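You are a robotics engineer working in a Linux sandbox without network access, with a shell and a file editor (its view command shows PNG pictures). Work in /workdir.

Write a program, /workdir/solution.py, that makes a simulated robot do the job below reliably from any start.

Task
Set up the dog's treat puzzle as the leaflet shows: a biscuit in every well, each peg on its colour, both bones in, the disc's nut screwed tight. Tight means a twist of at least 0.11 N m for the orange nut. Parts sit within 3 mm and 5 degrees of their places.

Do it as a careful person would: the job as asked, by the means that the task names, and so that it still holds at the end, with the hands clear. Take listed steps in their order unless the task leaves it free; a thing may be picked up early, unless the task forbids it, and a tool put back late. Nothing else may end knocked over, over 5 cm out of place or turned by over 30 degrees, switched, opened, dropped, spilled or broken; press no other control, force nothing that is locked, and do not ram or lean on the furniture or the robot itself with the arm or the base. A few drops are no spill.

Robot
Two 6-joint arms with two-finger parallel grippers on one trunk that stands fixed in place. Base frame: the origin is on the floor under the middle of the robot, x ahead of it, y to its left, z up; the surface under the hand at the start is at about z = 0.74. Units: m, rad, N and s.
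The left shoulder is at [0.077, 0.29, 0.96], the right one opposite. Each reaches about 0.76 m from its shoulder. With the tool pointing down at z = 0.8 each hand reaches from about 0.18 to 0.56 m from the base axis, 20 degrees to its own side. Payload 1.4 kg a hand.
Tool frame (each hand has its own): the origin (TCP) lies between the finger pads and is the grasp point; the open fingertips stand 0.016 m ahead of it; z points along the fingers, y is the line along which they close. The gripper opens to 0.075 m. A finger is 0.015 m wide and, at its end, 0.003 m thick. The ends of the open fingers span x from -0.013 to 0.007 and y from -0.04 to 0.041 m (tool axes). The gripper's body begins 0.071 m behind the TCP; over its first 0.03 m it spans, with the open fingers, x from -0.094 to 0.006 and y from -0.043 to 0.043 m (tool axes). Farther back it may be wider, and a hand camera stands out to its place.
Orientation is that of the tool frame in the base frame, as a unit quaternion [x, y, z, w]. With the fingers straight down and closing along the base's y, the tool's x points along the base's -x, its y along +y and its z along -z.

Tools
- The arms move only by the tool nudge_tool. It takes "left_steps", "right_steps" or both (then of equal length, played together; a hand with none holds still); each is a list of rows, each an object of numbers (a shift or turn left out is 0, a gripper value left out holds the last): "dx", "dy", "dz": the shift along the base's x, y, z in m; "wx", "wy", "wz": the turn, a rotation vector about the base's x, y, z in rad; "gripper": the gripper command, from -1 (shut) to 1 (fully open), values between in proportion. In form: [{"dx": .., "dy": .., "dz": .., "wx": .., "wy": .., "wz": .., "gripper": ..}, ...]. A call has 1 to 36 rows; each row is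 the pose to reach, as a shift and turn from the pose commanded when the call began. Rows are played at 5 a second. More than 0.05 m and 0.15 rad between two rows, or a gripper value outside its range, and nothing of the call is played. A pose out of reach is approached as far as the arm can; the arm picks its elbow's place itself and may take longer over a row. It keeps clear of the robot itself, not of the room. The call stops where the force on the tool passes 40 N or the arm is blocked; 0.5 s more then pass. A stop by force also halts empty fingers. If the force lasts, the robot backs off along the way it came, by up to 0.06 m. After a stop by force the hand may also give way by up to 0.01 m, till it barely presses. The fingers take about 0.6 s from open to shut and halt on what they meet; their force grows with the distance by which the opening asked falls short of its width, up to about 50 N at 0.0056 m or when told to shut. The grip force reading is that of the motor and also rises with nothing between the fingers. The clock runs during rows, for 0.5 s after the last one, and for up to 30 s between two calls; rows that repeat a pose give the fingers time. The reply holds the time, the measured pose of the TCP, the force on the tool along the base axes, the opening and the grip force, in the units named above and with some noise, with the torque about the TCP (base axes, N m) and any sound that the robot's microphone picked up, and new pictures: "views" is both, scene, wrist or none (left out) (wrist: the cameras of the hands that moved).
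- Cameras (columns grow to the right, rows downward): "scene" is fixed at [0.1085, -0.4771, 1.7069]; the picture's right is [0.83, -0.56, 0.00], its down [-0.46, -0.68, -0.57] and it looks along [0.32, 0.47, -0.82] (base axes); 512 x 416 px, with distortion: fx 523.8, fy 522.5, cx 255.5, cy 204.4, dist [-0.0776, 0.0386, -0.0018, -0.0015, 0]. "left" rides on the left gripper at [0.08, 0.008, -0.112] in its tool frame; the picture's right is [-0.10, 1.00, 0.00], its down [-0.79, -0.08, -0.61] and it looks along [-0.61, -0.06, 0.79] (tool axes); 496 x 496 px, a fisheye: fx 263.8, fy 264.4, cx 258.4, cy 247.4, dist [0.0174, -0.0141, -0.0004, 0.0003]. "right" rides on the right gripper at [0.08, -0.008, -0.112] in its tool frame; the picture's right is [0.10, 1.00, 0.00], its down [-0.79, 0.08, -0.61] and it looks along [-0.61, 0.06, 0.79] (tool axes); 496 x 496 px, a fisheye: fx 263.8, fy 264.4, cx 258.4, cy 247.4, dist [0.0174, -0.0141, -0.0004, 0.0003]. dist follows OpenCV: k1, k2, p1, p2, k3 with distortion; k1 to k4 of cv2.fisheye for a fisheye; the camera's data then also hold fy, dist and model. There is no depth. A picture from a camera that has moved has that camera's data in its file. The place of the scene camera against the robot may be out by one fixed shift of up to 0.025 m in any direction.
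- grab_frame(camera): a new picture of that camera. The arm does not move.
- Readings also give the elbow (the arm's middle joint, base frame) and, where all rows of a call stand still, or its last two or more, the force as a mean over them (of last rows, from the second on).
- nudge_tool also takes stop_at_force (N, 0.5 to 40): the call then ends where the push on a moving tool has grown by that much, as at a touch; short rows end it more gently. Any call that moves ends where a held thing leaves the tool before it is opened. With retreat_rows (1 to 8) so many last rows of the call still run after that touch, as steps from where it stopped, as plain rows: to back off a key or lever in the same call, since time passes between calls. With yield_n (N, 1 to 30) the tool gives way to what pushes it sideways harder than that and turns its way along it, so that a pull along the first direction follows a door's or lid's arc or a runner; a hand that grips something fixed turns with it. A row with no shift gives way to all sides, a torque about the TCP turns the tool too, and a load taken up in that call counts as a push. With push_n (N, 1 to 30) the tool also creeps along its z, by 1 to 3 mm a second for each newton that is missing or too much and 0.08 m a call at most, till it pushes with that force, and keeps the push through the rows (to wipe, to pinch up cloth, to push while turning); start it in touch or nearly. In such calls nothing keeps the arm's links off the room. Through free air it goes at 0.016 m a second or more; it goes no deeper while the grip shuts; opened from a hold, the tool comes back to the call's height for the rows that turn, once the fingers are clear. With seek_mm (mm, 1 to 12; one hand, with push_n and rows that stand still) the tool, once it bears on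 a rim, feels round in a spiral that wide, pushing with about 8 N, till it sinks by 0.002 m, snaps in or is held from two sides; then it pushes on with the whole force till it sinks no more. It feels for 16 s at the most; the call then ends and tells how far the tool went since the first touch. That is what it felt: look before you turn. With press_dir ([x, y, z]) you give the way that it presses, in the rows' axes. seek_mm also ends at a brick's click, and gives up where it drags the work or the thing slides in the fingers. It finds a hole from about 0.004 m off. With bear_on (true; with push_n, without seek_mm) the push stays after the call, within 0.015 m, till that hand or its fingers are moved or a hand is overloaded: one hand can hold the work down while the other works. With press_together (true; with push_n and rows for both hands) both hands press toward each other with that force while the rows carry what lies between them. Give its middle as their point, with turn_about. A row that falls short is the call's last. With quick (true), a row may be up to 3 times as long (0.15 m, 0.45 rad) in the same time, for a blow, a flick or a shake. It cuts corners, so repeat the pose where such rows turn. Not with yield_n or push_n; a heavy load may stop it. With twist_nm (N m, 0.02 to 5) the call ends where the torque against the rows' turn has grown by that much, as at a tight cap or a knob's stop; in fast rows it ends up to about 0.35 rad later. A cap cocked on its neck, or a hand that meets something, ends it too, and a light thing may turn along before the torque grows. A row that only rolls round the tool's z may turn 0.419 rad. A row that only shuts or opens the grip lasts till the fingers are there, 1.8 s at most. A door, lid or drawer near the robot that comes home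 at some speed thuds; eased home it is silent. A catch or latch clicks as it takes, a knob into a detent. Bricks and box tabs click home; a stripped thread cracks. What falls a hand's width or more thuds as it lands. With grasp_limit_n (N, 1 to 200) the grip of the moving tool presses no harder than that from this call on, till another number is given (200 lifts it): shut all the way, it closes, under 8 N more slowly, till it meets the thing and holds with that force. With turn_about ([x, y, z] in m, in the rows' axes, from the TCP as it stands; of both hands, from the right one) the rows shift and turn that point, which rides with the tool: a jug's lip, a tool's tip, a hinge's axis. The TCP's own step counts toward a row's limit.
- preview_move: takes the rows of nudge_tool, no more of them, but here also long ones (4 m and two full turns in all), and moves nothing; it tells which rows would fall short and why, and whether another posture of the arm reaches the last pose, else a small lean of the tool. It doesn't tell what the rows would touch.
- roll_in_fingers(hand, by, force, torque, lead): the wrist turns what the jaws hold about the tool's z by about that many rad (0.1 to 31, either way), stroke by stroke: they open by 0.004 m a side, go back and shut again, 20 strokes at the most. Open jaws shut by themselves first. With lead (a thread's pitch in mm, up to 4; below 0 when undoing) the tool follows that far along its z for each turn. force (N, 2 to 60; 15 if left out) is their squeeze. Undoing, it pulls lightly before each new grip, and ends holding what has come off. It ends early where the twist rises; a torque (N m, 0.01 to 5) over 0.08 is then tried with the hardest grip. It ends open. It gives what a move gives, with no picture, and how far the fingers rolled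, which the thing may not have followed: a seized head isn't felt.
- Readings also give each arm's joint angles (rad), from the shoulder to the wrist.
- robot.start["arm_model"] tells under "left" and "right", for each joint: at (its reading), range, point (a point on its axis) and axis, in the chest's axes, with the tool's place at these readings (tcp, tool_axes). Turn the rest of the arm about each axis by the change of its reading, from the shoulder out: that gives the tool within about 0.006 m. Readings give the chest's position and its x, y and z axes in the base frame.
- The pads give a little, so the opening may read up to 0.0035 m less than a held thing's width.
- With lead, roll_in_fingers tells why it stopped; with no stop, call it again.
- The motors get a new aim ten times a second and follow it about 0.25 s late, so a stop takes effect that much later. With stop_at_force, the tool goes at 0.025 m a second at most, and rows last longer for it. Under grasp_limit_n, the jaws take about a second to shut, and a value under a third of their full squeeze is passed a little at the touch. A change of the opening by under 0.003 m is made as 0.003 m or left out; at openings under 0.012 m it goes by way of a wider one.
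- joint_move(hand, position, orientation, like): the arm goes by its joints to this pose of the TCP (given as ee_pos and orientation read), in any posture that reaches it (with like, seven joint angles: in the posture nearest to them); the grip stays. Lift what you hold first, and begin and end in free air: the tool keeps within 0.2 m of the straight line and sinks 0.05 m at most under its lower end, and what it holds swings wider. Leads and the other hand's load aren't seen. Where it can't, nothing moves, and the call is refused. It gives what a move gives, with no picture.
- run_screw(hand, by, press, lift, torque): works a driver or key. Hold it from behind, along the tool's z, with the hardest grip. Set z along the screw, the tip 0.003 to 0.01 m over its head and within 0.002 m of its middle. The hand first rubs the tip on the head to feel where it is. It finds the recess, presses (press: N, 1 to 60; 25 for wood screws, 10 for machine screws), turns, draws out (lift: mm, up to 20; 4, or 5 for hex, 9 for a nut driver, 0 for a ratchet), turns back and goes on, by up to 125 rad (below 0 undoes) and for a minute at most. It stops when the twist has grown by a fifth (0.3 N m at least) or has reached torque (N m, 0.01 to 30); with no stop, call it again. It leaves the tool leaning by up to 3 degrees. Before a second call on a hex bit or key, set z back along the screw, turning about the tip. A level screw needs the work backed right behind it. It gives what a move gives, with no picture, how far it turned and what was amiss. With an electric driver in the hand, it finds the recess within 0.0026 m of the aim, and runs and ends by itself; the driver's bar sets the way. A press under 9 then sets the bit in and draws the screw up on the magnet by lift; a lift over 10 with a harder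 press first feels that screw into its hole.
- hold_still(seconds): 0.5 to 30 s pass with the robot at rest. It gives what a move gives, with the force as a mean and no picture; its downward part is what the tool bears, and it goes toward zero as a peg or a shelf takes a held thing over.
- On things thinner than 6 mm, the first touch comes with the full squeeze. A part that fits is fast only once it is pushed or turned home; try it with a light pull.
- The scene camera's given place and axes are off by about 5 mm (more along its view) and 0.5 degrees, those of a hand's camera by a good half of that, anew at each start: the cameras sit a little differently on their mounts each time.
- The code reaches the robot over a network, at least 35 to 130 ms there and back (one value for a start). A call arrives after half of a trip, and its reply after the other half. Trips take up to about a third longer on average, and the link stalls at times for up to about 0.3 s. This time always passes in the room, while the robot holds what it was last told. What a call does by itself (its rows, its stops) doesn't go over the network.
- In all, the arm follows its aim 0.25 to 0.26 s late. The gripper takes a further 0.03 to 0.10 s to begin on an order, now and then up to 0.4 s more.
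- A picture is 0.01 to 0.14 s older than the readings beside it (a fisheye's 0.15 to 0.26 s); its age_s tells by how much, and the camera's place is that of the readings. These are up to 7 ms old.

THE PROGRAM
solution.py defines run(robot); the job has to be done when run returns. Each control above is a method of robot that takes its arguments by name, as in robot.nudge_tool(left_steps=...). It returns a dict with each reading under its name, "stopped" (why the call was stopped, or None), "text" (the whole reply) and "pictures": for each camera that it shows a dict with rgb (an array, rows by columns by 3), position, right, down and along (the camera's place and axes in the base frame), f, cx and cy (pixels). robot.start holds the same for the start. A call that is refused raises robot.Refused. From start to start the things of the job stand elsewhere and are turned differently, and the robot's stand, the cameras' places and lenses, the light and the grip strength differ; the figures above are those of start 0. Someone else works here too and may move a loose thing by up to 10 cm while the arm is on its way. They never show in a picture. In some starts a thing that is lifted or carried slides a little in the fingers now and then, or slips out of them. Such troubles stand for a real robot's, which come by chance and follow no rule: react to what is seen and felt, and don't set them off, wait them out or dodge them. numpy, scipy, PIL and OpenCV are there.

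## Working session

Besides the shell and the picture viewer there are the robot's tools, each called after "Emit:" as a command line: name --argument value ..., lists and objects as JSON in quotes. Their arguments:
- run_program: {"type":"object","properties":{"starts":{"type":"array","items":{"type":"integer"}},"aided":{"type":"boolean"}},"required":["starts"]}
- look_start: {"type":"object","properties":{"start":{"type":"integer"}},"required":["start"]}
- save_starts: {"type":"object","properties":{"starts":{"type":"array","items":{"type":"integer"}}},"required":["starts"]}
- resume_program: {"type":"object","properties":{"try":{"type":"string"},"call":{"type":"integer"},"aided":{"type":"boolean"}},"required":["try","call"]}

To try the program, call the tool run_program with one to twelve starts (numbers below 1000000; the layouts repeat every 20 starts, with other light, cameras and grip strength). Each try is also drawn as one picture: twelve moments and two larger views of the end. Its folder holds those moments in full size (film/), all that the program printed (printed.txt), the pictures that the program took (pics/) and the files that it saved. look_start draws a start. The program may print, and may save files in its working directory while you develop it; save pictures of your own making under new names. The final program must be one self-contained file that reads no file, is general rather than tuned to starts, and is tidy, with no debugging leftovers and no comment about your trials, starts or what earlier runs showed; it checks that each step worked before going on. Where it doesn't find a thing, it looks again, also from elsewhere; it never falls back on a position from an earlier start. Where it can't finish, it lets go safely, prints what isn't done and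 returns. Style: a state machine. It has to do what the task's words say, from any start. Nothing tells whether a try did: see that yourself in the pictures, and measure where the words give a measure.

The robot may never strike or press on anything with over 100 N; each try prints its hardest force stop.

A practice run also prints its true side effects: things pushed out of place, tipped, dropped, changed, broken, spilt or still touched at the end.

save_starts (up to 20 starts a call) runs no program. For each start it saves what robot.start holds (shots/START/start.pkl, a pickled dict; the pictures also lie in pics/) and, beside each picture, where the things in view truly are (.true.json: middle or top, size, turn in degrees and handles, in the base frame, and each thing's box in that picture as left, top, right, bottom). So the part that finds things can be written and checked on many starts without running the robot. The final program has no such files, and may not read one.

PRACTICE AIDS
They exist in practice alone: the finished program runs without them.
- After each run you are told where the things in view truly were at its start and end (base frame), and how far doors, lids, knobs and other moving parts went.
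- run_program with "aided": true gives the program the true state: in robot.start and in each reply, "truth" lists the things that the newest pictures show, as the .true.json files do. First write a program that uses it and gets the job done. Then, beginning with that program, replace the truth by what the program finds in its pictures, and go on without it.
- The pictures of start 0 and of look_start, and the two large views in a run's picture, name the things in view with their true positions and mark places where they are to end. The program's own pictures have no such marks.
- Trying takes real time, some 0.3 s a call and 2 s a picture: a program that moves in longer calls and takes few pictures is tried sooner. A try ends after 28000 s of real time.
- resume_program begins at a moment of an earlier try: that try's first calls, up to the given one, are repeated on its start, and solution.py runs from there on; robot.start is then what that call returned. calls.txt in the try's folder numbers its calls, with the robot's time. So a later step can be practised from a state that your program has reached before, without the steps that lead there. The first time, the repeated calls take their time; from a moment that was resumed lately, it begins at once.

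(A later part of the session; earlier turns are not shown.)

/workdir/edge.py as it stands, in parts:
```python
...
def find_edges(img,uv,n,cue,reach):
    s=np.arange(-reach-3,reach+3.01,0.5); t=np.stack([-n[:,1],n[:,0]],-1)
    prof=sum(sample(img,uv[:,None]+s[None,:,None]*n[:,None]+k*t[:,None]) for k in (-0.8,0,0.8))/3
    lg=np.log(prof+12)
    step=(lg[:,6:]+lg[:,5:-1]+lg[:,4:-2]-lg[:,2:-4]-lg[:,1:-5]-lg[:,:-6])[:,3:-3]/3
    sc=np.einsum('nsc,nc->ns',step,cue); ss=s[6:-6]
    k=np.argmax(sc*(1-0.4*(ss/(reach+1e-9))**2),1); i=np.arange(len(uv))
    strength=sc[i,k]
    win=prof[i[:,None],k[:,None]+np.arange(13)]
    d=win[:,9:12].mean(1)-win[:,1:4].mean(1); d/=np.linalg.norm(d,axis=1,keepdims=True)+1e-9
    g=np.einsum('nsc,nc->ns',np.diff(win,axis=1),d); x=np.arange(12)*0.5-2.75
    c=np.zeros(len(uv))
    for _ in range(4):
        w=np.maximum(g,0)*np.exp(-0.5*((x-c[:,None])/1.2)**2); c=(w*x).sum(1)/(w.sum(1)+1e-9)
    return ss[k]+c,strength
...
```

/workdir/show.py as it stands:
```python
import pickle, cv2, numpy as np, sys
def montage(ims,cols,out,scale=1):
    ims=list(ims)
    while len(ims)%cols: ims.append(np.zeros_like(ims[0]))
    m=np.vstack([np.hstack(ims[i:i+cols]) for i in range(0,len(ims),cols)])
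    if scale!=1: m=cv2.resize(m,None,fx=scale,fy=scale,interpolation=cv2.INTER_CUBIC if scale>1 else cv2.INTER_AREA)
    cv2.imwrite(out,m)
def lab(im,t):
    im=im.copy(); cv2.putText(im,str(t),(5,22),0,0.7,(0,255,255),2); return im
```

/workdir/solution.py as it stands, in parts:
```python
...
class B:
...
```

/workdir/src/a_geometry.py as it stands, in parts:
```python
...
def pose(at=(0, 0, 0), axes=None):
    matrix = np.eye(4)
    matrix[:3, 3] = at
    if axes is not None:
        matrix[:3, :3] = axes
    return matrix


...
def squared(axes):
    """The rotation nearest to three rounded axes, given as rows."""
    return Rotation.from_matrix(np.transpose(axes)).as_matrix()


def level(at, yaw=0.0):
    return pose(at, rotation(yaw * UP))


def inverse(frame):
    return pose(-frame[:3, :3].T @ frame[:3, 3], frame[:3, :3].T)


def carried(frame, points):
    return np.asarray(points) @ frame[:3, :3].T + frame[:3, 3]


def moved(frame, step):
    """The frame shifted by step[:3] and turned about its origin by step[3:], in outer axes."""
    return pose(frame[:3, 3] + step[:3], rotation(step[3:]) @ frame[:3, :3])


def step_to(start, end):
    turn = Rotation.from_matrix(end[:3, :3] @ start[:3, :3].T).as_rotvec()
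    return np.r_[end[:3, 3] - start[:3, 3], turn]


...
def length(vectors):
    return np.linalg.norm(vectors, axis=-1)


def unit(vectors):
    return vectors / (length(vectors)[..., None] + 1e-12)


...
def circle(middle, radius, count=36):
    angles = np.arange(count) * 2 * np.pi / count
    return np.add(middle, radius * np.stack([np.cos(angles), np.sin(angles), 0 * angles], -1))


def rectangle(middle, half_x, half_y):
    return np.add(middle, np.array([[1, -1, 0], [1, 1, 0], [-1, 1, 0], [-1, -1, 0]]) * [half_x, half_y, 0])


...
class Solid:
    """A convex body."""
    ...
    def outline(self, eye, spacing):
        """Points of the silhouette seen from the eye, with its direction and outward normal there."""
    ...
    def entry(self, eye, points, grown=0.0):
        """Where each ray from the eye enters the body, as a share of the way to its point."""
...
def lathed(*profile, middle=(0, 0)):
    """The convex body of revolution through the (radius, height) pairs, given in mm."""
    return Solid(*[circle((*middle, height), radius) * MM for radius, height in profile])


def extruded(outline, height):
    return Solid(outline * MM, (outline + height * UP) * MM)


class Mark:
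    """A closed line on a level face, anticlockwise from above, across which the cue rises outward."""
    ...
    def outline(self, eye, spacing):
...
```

```bash
cd /workdir; cat > src/b_vision.py <<'EOF'


# ---------------------------------------------------------------- colours

# Shares of red and blue in each surface's colour, once the camera is balanced on the wood.
WOOD = (0.460, 0.203)
TINTS = {"red": (0.690, 0.135), "yellow": (0.545, 0.075), "blue": (0.170, 0.530), "green": (0.270, 0.275),
         "orange": (0.620, 0.085), "crust": (0.525, 0.135), "marrow": (0.590, 0.175), "cream": (0.385, 0.268)}


def tint_of(rgb):
    return (rgb[..., ::2] + 2) / (rgb.sum(-1, keepdims=True) + 6)


def unlike(rgb, colour):
    """How far colours are from the named one; 1 is the edge of what may still be it."""
    full = np.subtract(TINTS[colour], 1 / 3)
    seen = tint_of(rgb) - 1 / 3
    strength = np.clip(seen @ full / (full @ full), 0.8, 1.15)
    return length(seen - strength[..., None] * full) / (0.015 + 0.13 * length(full))


def brighter(rgb):
    return np.log(rgb.mean(-1) + 10)


def darker(rgb):
    return -brighter(rgb)


def leaving(colour):
    return lambda rgb: 0.3 * np.minimum(unlike(rgb, colour), 3)


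def entering(colour):
    return lambda rgb: -leaving(colour)(rgb)


def redder(rgb):
    return 2 * np.log((rgb[..., 0] + 6) / (rgb[..., 1] + 6))


def less_red(rgb):
    return -redder(rgb)


# ---------------------------------------------------------------- pictures

class Picture:
    """A hand camera's picture, with the camera's pose and the fingers that block its view."""

    def __init__(self, data, camera, gains=1.0, fingers=()):
        self.rgb = (data["rgb"] * gains).astype(np.float32)
        self.focal = np.array([data["f"], data["fy"]])
        self.centre = np.array([data["cx"], data["cy"]])
        self.lens = np.r_[np.asarray(data["dist"])[::-1], 1]
        self.camera = camera
        self.fingers = fingers

    def pixels(self, points):
        """Where points in the camera's frame appear."""
        radius = length(points[..., :2]) + 1e-12
        angle = np.arctan2(radius, points[..., 2])
        scale = angle * np.polyval(self.lens, angle ** 2) / radius
        return points[..., :2] * scale[..., None] * self.focal + self.centre

    def rays(self, pixels):
        """The pixels' directions in the robot's frame."""
        offset = (pixels - self.centre) / self.focal
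        angle = bent = length(offset) + 1e-12
        for _ in range(4):
            angle = bent / np.polyval(self.lens, angle ** 2)
        rays = np.concatenate([offset * (np.sin(angle) / bent)[..., None], np.cos(angle)[..., None]], -1)
        return rays @ self.camera[:3, :3].T

    def on_plane(self, pixels, height):
        rays = self.rays(pixels)
        return self.camera[:3, 3] + rays * ((height - self.camera[2, 3]) / np.minimum(rays[..., 2:], -1e-3))

    def colours(self, pixels):
        grid = pixels.astype(np.float32).reshape(len(pixels), -1, 2)
        found = cv2.remap(self.rgb, grid[..., 0], grid[..., 1], cv2.INTER_LINEAR, borderMode=cv2.BORDER_REPLICATE)
        return found.reshape(*pixels.shape[:-1], 3)

    def shows(self, points):
        """Which points in the camera's frame lie within the picture and clear of the hand."""
        pixels = self.pixels(points)
        clear = np.all((pixels > 5) & (pixels < np.array(self.rgb.shape[1::-1]) - 6), -1)
        clear &= length(pixels - self.centre) < 1.05 * self.focal[0]
        for frame, solid in self.fingers:
            clear &= solid.entry(frame[:3, 3], carried(frame, points), 1 * MM) > 1
        return clear

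    def edges(self, pixels, normals, cue, reach):
        """How far along each normal the best edge lies, and how strong it is."""
        offsets = np.arange(-reach - 3, reach + 3.1, 0.5)
        lines = pixels[:, None] + offsets[:, None] * normals[:, None]
        aside = 0.8 * normals[:, None, ::-1] * [1, -1]
        profile = sum(self.colours(lines + k * aside) for k in (-1, 0, 1)) / 3
        value = cue(profile)
        rise = (value[:, 6:] + value[:, 5:-1] + value[:, 4:-2] - value[:, 2:-4] - value[:, 1:-5] - value[:, :-6]) / 3
        rise, offsets = rise[:, 3:-3], offsets[6:-6]
        best = np.argmax(rise * (1 - 0.4 * (offsets / reach) ** 2), 1)
        rows = np.arange(len(pixels))
        window = profile[rows[:, None], best[:, None] + np.arange(13)]
        change = unit(window[:, 9:12].mean(1) - window[:, 1:4].mean(1))
        slope = np.maximum(np.einsum("nsc,nc->ns", np.diff(window, axis=1), change), 0)
        places = np.arange(12) * 0.5 - 2.75
        shift = np.zeros(len(pixels))
        for _ in range(4):
            weight = slope * np.exp(-0.5 * ((places - shift[:, None]) / 1.2) ** 2)
            shift = weight @ places / (weight.sum(1) + 1e-9)
        return offsets[best] + shift, rise[rows, best]


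class Shape:
    """A thing's convex pieces, colour and markings, in a frame at the middle of its foot."""

    def __init__(self, solids, marks=(), colour=None):
        self.solids, self.marks, self.colour = solids, marks, colour
        self.points = np.vstack([solid.points for solid in solids])
        self.middle = (self.points.min(0) + self.points.max(0)) / 2
        self.height = self.points[:, 2].max()
        self.radius = length(self.points[:, :2]).max()

    def lines(self, eye, spacing):
        """The lines that should show from the eye: points, directions and outward normals, and a cue."""
        for solid in self.solids:
            line = solid.outline(eye, spacing)
            free = np.ones(line.shape[1], bool)
            for other in self.solids:
                if other is not solid:
                    free &= np.isinf(other.entry(eye, line[0], -0.1 * MM))
            yield line[:, free], leaving(self.colour)
        for mark in self.marks:
            line = mark.outline(eye, spacing)
            free = np.ones(line.shape[1], bool)
            for solid in self.solids[1:]:
                free &= solid.entry(eye, line[0], -0.3 * MM) > 1
            yield line[:, free], mark.cue


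class Fit:
    """A shape matched to the edges of a picture, beginning at a guess.

    The spread says how far the guess may be off: shifts and turns in the robot's axes.
    hidden(eye, points) tells which points in the robot's frame other things cover.
    """

    def __init__(self, picture, shape, guess, spread, reaches=(5, 3, 2), hidden=None):
        self.picture, self.shape, self.hidden = picture, shape, hidden
        self.pose, self.swell = guess, 0.0
        self.share, self.count, self.information = 0.0, 0, np.zeros((6, 6))
        stiffness = np.diag(1 / np.r_[spread, 0.15] ** 2)
        for reach in reaches:
            points, normals, targets, strong = self.measure(reach)
            if strong.sum() < 8:
                self.share = 0.0
                return
            weights = strong / (0.3 + 0.12 * reach) ** 2
            for _ in range(4):
                misses, slopes = self.misses(points, normals, targets)
                robust = weights / (1 + (misses / (0.22 * reach)) ** 2)
                normal = slopes.T * robust @ slopes
                pull = slopes.T * robust @ misses + stiffness @ np.r_[step_to(guess, self.pose), self.swell]
                step = -np.linalg.solve(normal + stiffness, pull)
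                self.pose, self.swell = moved(self.pose, step[:6]), self.swell + step[6]
        self.good = strong & (abs(misses) < 0.8)
        self.count = int(self.good.sum())
        self.share = self.count / len(points)
        self.points = points
        self.information = normal[:6, :6] - np.outer(normal[6, :6], normal[6, :6]) / (normal + stiffness)[6, 6]

    def measure(self, reach):
        picture = self.picture
        to_camera = inverse(picture.camera) @ self.pose
        eye = inverse(to_camera)[:3, 3]
        found = [(np.zeros((0, 3)), np.zeros((0, 2)), np.zeros((0, 2)), np.zeros(0, bool))]
        for line, cue in self.shape.lines(eye, 2.5 * length(eye - self.shape.middle) / picture.focal[0]):
            visible = picture.shows(carried(to_camera, line[0]))
            if self.hidden is not None:
                visible &= ~self.hidden(picture.camera[:3, 3], carried(self.pose, line[0]))
            if visible.any():
                points, along, outward = line[:, visible]
                pixels, ahead, aside = (picture.pixels(carried(to_camera, points + 0.1 * MM * way))
                                        for way in (0, along, outward))
                normals = unit((ahead - pixels)[:, ::-1] * [1, -1])
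                normals *= np.sign(np.sum(normals * (aside - pixels), 1))[:, None]
                offsets, strengths = picture.edges(pixels, normals, cue, reach)
                found.append((points, normals, pixels + offsets[:, None] * normals, strengths > 0.08))
        return map(np.concatenate, zip(*found))

    def misses(self, points, normals, targets):
        """Each edge's distance in pixels, and its change with the pose and the swell of all outlines."""
        placed = carried(self.pose, points)
        nudged = placed + 1e-6 * np.vstack([np.zeros(3), np.eye(3)])[:, None]
        pixels = self.picture.pixels(carried(inverse(self.picture.camera), nudged))
        misses = np.sum((pixels - targets) * normals, -1)
        by_shift = (misses[1:] - misses[0]).T / 1e-6
        by_turn = np.cross(placed - self.pose[:3, 3], by_shift)
        return misses[0] + self.swell, np.c_[by_shift, by_turn, np.ones(len(points))]
EOF
cat > dev.py <<'EOF'
import glob, pickle, sys
import numpy as np
np.set_printoptions(precision=3,suppress=True,linewidth=200)
from show import *
def load(upto='z'):
    return ''.join(open(f).read() for f in sorted(glob.glob('/workdir/src/*.py')) if f.split('/')[-1][0]<=upto)
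def drawfit(fit,scale=4,half=None,im=None):
    p=fit.picture; import cv2
    X=fit.points@fit.pose[:3,:3].T+fit.pose[:3,3]; X=(X-p.camera[:3,3])@p.camera[:3,:3]; uv=p.pixels(X)
    c=(uv.min(0)+uv.max(0))/2
    if half is None: half=np.ptp(uv,axis=0).max()/2+10
    scale=180/half; M=np.array([[scale,0,180-c[0]*scale],[0,scale,180-c[1]*scale]])
    im=cv2.warpAffine((255*(np.clip(p.rgb[:,:,::-1],0,255)/255)**0.7).astype(np.uint8),M,(360,360),flags=cv2.INTER_CUBIC)
    for q,g in zip(uv@M[:,:2].T+M[:,2],fit.good): cv2.circle(im,tuple(np.round(q*8).astype(int)),10,(255,255,255) if g else (255,0,255),-1,cv2.LINE_AA,3)
    return im
EOF
cat > shp.py <<'EOF'
from dev import *
exec(load('b'))
import json
from scipy.optimize import minimize
def pic(l):
    h=list(l['pictures'])[0]; d=l['pictures'][h]; p=Picture(d,pose(d['position'],squared([d['right'],d['down'],d['along']])))
    T=pose(l[h+'_ee_pos'],Rotation.from_quat(l[h+'_orientation']).as_matrix()); C=inverse(T)@p.camera
    p.fingers=[(C,Solid(np.array([[x,s*y,z] for x,y,z in [(10,33,20),(-14,33,20),(10,45,20),(-14,45,20),(10,33,-70),(-70,33,-70),(10,85,-60),(-70,85,-60)]])*MM)) for s in(1,-1)]
    return p
def peg(g,c='red'):
    r0,z1,z2,r2,z3,r3,z4,r4,z5,r5=g
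    return Shape([lathed((r0,0),(23.5,z1),(23.5,z2),(r2,z3),(r3,z4)),lathed((r3,z4),(r4,z5),(r4,40.5),(r5,42))],[],c)
def nut(g):
    return Shape([lathed((16,0),(16,g[0]))],[Mark(circle((0,0,g[0]),g[1]),brighter)],'orange')
def bisc(g):
    return Shape([lathed((10,0),(10,g[1]))],[Mark(circle((0,0,g[1]),g[0]),less_red)],'crust')
def disc(g):
    t,r0,r1,a,rh,hole,H=g; A=np.linspace(-a,a,12)*DEG; u=np.stack([np.cos(A),np.sin(A),0*A],-1)
    return Shape([lathed((70,0),(70,t)),lathed((rh,t),(rh,H))],[Mark(np.vstack([r1*u,r0*u[::-1]])+t*UP,entering('green'),wall=t),Mark(circle((0,0,H),hole),brighter),Mark(circle((0,0,H),rh),darker)],'green')
def bone(g):
    t,w,kx,ky,kr=g
    return Shape([extruded(rectangle((0,0,0),23,39),t),extruded(rectangle((0,0,t),w,ky),24-t)]+[lathed((kr,t),(kr,24),middle=(sx*kx,sy*ky)) for sx in(1,-1) for sy in(1,-1)],[],'cream')
models={'peg':(peg,[22.5,1,6,21.5,14,15,27,16,34,14.5]),'nut':(nut,[14,3.6]),'biscuit':(bisc,[5.7,18]),'disc':(disc,[4,26,61,24,15,4.3,26]),'bone':(bone,[4,8,6,25,7.5])}
views=[]
for run,s,ids in (('002_start0',0,[9,10,11,12,16,17,18,19]),('004_start2',2,[1,2,3,4,5,6,15,16,17,18]),('004_start5',5,[1,2,4,5,6,15,16,17,18])):
    L=pickle.load(open(f'runs/{run}/log.pkl','rb')); T=json.load(open(f'shots/{s}/pics/000_scene.true.json'))['things']
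    b=[t for t in T if t['name']=='bone lid']; c=np.array(b[1]['centre']); T.append(dict(name='orange nut',centre=c+0.85*(c-b[0]['centre']),yaw=0))
    for i in ids: views.append((f'{s}/{i}',pic(L[i]),T))
if __name__=='__main__':
  ims=[]
  for name,(mk,g) in models.items():
    F=[]
    for vn,p,T in views:
        for t in T:
            if name not in t['name'] or (name=='peg' and 'blue' in t['name'] and vn in('5/4','5/5')): continue
            at=np.r_[t['centre'][:2],0.748]; X=carried(inverse(p.camera),at[None])
            if length(X)>(0.17 if name=='biscuit' else 0.24) or length(p.pixels(X)-p.centre)>200: continue
            m=(lambda g,c=t['name'].split()[0]:peg(g,c)) if name=='peg' else mk
            best=max((Fit(p,m(g),level(at+[dx,dy,0],t['yaw']*DEG),[.02,.02,.006,.04,.04,.1],(12,8,5,3,2)) for dx in(-.008,0,.008) for dy in(-.008,0,.008)),key=lambda f:f.count*f.share)
            if best.share>0.55 and best.count>40: F.append((vn,m,best))
    print(name,len(F))
    g=np.array(g,float)
    for it in range(4):
        H=np.eye(len(g))/2.0**2; b=np.zeros(len(g))
        for k,(vn,m,f) in enumerate(F):
            f=Fit(f.picture,m(g),f.pose,[.02,.02,.006,.02,.02,.1],(2,2)); F[k]=(vn,m,f)
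            P,N,Tg,S=f.measure(2); r,J=f.misses(P,N,Tg); px=f.picture.pixels(carried(inverse(f.picture.camera)@f.pose,P)); D=[]
            for j in range(len(g)):
                f.shape=m(g+0.3*np.eye(len(g))[j]); P2,N2,_,_=f.measure(2); px2=f.picture.pixels(carried(inverse(f.picture.camera)@f.pose,P2))
                d=length(px[:,None]-px2[None]); n=d.argmin(1); D.append(np.where((d.min(1)<2)&(np.sum(N*N2[n],1)>0.95),np.sum((px2[n]-px)*unit(N+N2[n]),1),0)/0.3)
            f.shape=m(g); D=np.array(D).T; w=S/0.5**2/(1+(r/0.5)**2)
            A=J.T*w@J+np.diag(1/np.array([.02,.02,.006,.02,.02,.1,.15])**2); B=J.T*w@D; K=np.linalg.solve(A,B)
            H+=D.T*w@D-B.T@K; b+=D.T*w@r
        g=g-np.linalg.solve(H,b); print(g,np.sqrt(np.diag(np.linalg.inv(H))))
    print([(vn,round(f.share,2),round(float(f.swell),2)) for vn,m,f in F][:12])
    F.sort(key=lambda x:-x[2].count); ims+=[lab(drawfit(f),vn) for vn,m,f in F[:3]]
  montage(ims,5,'tmp/a.png',0.9)
EOF
time python3 shp.py
```

```text
peg 19
[22.27   1.073  7.431 22.032 12.923 15.782 26.212 16.271 33.621 14.803] [0.137 0.119 0.207 0.105 0.286 0.189 0.343 0.036 0.434 0.137]
[22.057  1.182  8.583 22.276 12.545 16.273 25.259 16.421 33.361 14.925] [0.156 0.115 0.212 0.107 0.288 0.152 0.315 0.035 0.472 0.132]
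[21.99   1.267  9.439 22.453 12.208 16.74  24.177 16.523 33.187 15.015] [0.162 0.114 0.19  0.119 0.301 0.108 0.28  0.034 0.467 0.135]
[21.697  1.477 10.056 22.524 12.107 16.966 23.613 16.577 33.383 15.18 ] [0.157 0.114 0.17  0.134 0.316 0.069 0.201 0.034 0.722 0.13 ]
[('0/10', 0.93, -0.01), ('0/10', 0.99, -0.01), ('0/12', 0.94, -0.03), ('0/12', 1.0, -0.01), ('0/12', 0.93, -0.04), ('2/1', 0.96, 0.02), ('2/2', 0.94, 0.15), ('2/2', 0.92, 0.12), ('2/2', 0.96, 0.06), ('2/3', 0.93, 0.12), ('2/3', 0.91, -0.06), ('2/3', 0.97, 0.13)]
nut 6
[13.696  3.928] [0.108 0.082]
[13.678  3.913] [0.1  0.07]
[13.627  3.918] [0.096 0.07 ]
[13.6    3.915] [0.1   0.069]
[('0/17', 0.99, -0.01), ('0/18', 0.95, -0.02), ('2/17', 0.98, 0.03), ('2/18', 0.91, -0.06), ('5/17', 1.0, 0.01), ('5/18', 0.98, -0.03)]
biscuit 3
[ 5.627 17.17 ] [0.042 0.193]
[ 5.576 16.592] [0.041 0.183]
[ 5.544 16.26 ] [0.042 0.159]
[ 5.527 15.959] [0.042 0.158]
[('0/18', 0.93, 0.02), ('2/18', 0.93, 0.03), ('5/18', 0.92, 0.01)]
disc 3
[ 5.152 24.85  60.684 24.773 15.332  4.392 25.22 ] [0.21  0.185 0.096 0.122 0.106 0.123 0.19 ]
[ 5.703 24.111 60.721 25.172 15.622  4.533 25.399] [0.192 0.14  0.073 0.117 0.078 0.087 0.143]
[ 5.919 23.887 60.746 25.306 15.749  4.54  25.443] [0.164 0.109 0.067 0.116 0.075 0.091 0.126]
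[ 6.066 23.836 60.774 25.333 15.816  4.515 25.465] [0.164 0.107 0.066 0.111 0.073 0.093 0.129]
[('0/11', 0.84, 0.03), ('2/5', 0.89, 0.08), ('2/6', 0.83, 0.01)]
bone 10
[ 4.675  8.248  5.796 25.098  7.73 ] [0.106 0.113 0.126 0.135 0.132]
[ 5.25   8.587  5.754 25.106  7.863] [0.104 0.108 0.117 0.129 0.119]
[ 5.647  8.834  5.771 24.988  7.928] [0.088 0.095 0.12  0.123 0.123]
[ 5.85   9.008  5.782 24.955  8.002] [0.081 0.09  0.092 0.119 0.097]
[('0/17', 0.7, 0.01), ('0/17', 0.91, 0.08), ('0/18', 0.87, 0.01), ('0/18', 0.96, -0.01), ('2/17', 0.94, 0.14), ('2/17', 0.96, 0.12), ('2/18', 0.89, -0.1), ('5/17', 0.9, 0.11), ('5/17', 0.95, 0.12), ('5/18', 0.88, 0.01)]
real	0m20.757s
user	0m20.623s
sys	0m0.228s
```

View /workdir/tmp/a.png

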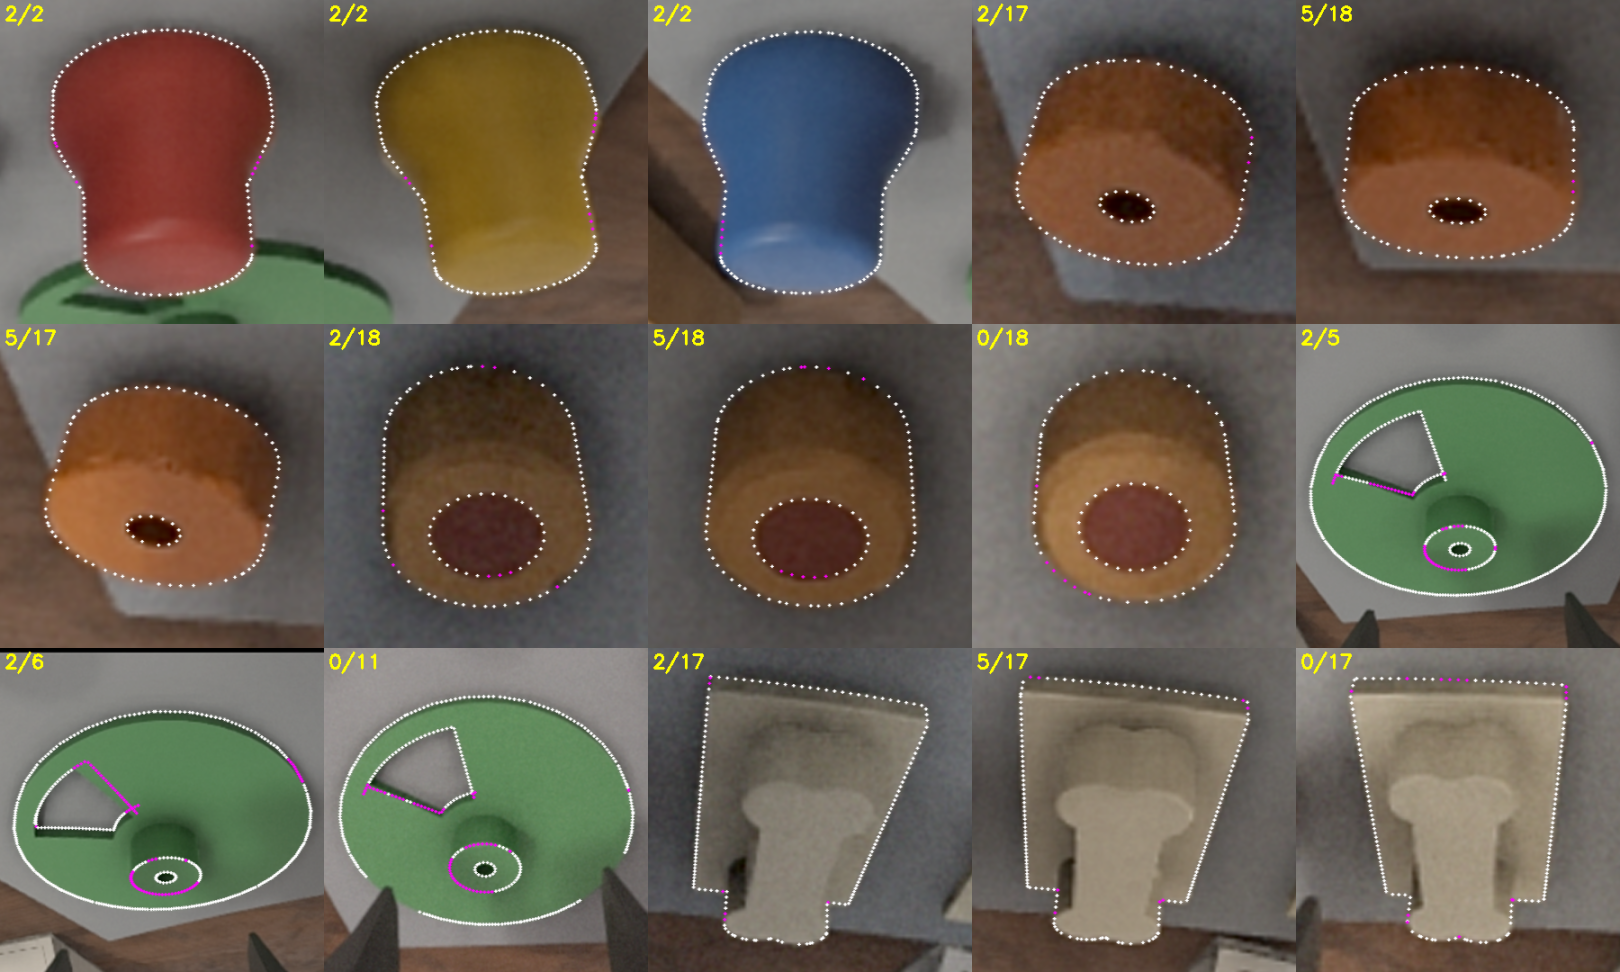

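```bash
cd /workdir; cat > fing.py <<'EOF'
from dev import *
exec(load('b'))
def fingers(g,w):
    x0,x1,t0,t1, zk,xk0,xk1,tk0,tk1, zb,xb0,xb1,gb,tb0,tb1,gk=g
    tip=[(x0,0,16),(x1,0,16),(x0,t0,16),(x1,t1,16)]; knee=[(xk0,0,zk),(xk1,gk,zk),(xk0,tk0,zk),(xk1,tk1,zk)]; root=[(xb0,gb,zb),(xb1,gb,zb),(xb0,tb0,zb),(xb1,tb1,zb)]
    S=[]
    for s in(1,-1):
        f=lambda P:(np.array(P)*MM+[0,w/2,0])*[1,s,1]
        S+=[Solid(f(tip),f(knee)),Solid(f(knee),f(root))]
    return S
class FS(Shape):
    def lines(s,eye,sp):
        for l,c in Shape.lines(s,eye,sp): yield l[:,l[0][:,2]>-0.045],brighter
g=np.array([4.5,-4.5,1.8,1.8,-13,6,-14,6.5,6.5,-58,6,-55,2,32,32,0.3])
F=[]
for s in range(4):
    L=pickle.load(open(f'runs/003_start{s}/log.pkl','rb'))
    for h in('left','right'):
        G=[]
        for l in L:
            if l.get('tag')=='grip' and l['hand']==h:
                d=l['pictures'][h]; m=L[0]['arm_model'][h]; d0=L[0]['pictures'][h]
                C=inverse(pose(np.array(m['tcp'])+L[0]['chest position'],squared(m['tool_axes'])))@pose(d0['position'],squared([d0['right'],d0['down'],d0['along']]))
                G.append((Picture(d,C),l[h+'_width']))
        F.append([G,np.eye(4)]); print(s,h,C[:3,3]*1000,C[:3,2])
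pri=np.diag(1/np.array([.003]*3+[.006]*3+[.15])**2); g0=g.copy()
for it,reach in enumerate((10,8,6,4,3,3,2,2,2,2,2)):
    H=np.eye(len(g))/4.0**2; b=H@(g-g0); ims=[]; steps=[]
    for k,(G,T) in enumerate(F):
        Js=[];Ds=[];rs=[];ws=[]
        for p,w in G:
            f=Fit(p,FS(fingers(g,w)),T,[1e-6]*6,(reach,))
            if it==10 and k in(1,4): ims.append(drawfit(f))
            P,N,Tg,S=f.measure(reach); r,J=f.misses(P,N,Tg); px=p.pixels(carried(inverse(p.camera)@T,P)); D=[]
            for j in range(len(g)):
                f.shape=FS(fingers(g+0.2*np.eye(len(g))[j],w)); P2,N2,_,_=f.measure(2); px2=p.pixels(carried(inverse(p.camera)@T,P2))
                d=length(px[:,None]-px2[None]); n=d.argmin(1); D.append(np.where((d.min(1)<2)&(np.sum(N*N2[n],1)>0.95),np.sum((px2[n]-px)*unit(N+N2[n]),1),0)/0.2)
            Js.append(J);Ds.append(np.array(D).T);rs.append(r-f.swell);ws.append(S/0.7**2/(1+(r/(0.25*reach))**2))
        J,D,r,w=map(np.concatenate,(Js,Ds,rs,ws)); x=np.r_[step_to(np.eye(4),T),0]
        A=J.T*w@J+pri; B=J.T*w@D; K=np.linalg.solve(A,B); c=np.linalg.solve(A,J.T*w@r+pri@x)
        H+=D.T*w@D-B.T@K; b+=D.T*w@r-B.T@c; steps.append((c,K))
    dg=-np.linalg.solve(H+np.eye(len(g)),b); g=g+dg
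    for k,(c,K) in enumerate(steps): F[k][1]=moved(F[k][1],-(c+K@dg)[:6])
print(g.round(2).tolist(),np.sqrt(np.diag(np.linalg.inv(H))).round(1),np.median(abs(r)))
for G,T in F: print(step_to(np.eye(4),T)*1000)
montage(ims,4,'tmp/a.png')
EOF
time python3 fing.py
```

```text
0 left [  79.805    8.593 -111.268] [-0.609 -0.061  0.791]
0 right [  80.625   -8.382 -111.978] [-0.609  0.059  0.791]
1 left [  80.533    8.182 -111.083] [-0.609 -0.061  0.791]
1 right [  79.841   -8.326 -112.029] [-0.609  0.059  0.791]
2 left [  80.318    8.239 -111.193] [-0.608 -0.061  0.792]
2 right [  80.243   -8.126 -111.709] [-0.608  0.059  0.792]
3 left [  79.468    6.985 -110.784] [-0.61  -0.06   0.791]
3 right [  80.3     -7.237 -111.926] [-0.61  0.06  0.79]
[7.94, -5.86, 2.46, 1.89, -13.01, 9.89, -29.55, 6.16, 9.43, -55.71, 10.36, -70.53, 4.18, 23.51, 32.31, 0.81] [0.1 0.2 0.1 4.  0.1 0.1 0.2 0.  0.3 0.9 0.2 0.9 0.1 0.4 1.4 0. ] 0.31807474176019024
[ 1.785  0.635 -4.77   4.163  1.642  2.125]
[-3.523  1.766  2.425 -5.139 -0.005 -5.742]
[-2.863  1.298  1.644  2.074  1.779  4.918]
[-3.398 -4.007  0.778  1.148 -3.052  4.453]
[ 1.641 -2.227 -1.763 14.316  5.852  8.671]
[-1.945  2.03  -1.376  1.246  3.506 -4.121]
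[ 2.715 -0.892 -4.853 12.945  2.624  3.586]
[ 0.213  0.436 -3.988 -7.005 -3.332  0.065]
real	0m29.663s
user	0m29.486s
sys	0m0.348s
```

View /workdir/tmp/a.png

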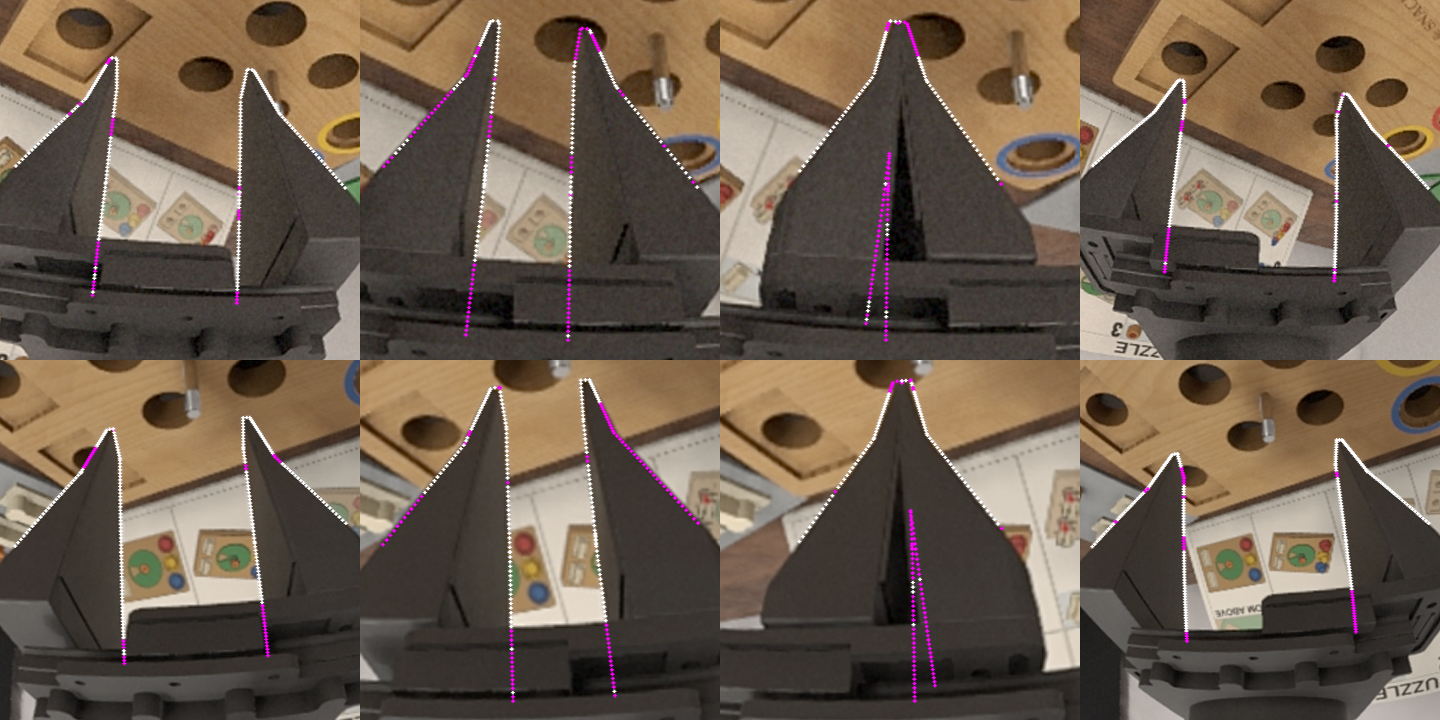

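```bash
cd /workdir; sed -i "s/if l.get('tag')=='grip' and l\['hand'\]==h:/if l.get('hand')==h and l.get('pictures') and ((l['tag']=='grip' and l[h+'_width']<0.001) or l['tag'] in ('step0',)):/; s/l\[0\]\[:,2\]>-0.045/l[0][:,2]>-0.03/; s/G.append((Picture(d,C),l\[h+'_width'\]))/G.append((Picture(d,C),0.075*(l[h+'_width']>0.01)))/" fing.py
sed -i "s/C=inverse(pose(np.array(m\['tcp'\])+L\[0\]\['chest position'\],squared(m\['tool_axes'\])))/C=inverse(pose(L[0][h+'_ee_pos'],squared(m['tool_axes'])))/; s/^g=np.array(.*/g=np.array([6.5,-6.5,2,2,-13,6.5,-29,6,8,-56,6.5,-70,4,24,32,0.5])/; s#H=np.eye(len(g))/4.0\*\*2#H=np.diag(1/np.array([.1,4,1,1,4,.1,4,2,2,.1,.1,4,2,4,4,1])**2)#" fing.py; python3 fing.py
```

```text
0 left [  80.105    8.595 -111.069] [-0.609 -0.061  0.791]
0 right [  80.42    -8.278 -111.682] [-0.609  0.059  0.791]
1 left [  80.634    8.182 -110.984] [-0.609 -0.061  0.791]
1 right [  79.841   -8.326 -112.029] [-0.609  0.059  0.791]
2 left [  80.516    8.138 -111.394] [-0.608 -0.061  0.792]
2 right [  80.144   -8.026 -111.81 ] [-0.608  0.059  0.792]
3 left [  79.368    7.183 -110.886] [-0.61  -0.06   0.791]
3 right [  80.101   -7.141 -112.128] [-0.61  0.06  0.79]
[6.4, -8.11, 1.16, 2.0, -13.53, 6.62, -31.04, 6.27, 10.73, -56.0, 6.55, -64.98, 2.45, 23.84, 32.82, 0.38] [0.1 0.2 0.1 1.  0.2 0.1 0.3 0.1 0.4 0.1 0.1 1.3 0.3 0.2 1.3 0.1] 0.17197320949136463
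[ 4.845  0.679 -4.223  3.242 -6.461  0.391]
[-0.729  1.794  2.901 -4.345 -3.612 -3.814]
[ 0.092  1.343  2.018  1.246 -3.336  3.212]
[-0.602 -4.041  1.446  1.398 -2.428  4.278]
[ 4.736 -2.23  -2.028 12.291 -1.491  4.633]
[ 0.958  2.048 -1.381  0.804 -1.538 -2.81 ]
[ 5.437 -0.655 -4.299 11.212  0.131  1.637]
[ 2.875  0.465 -3.585 -5.909 -3.772  1.391]
```

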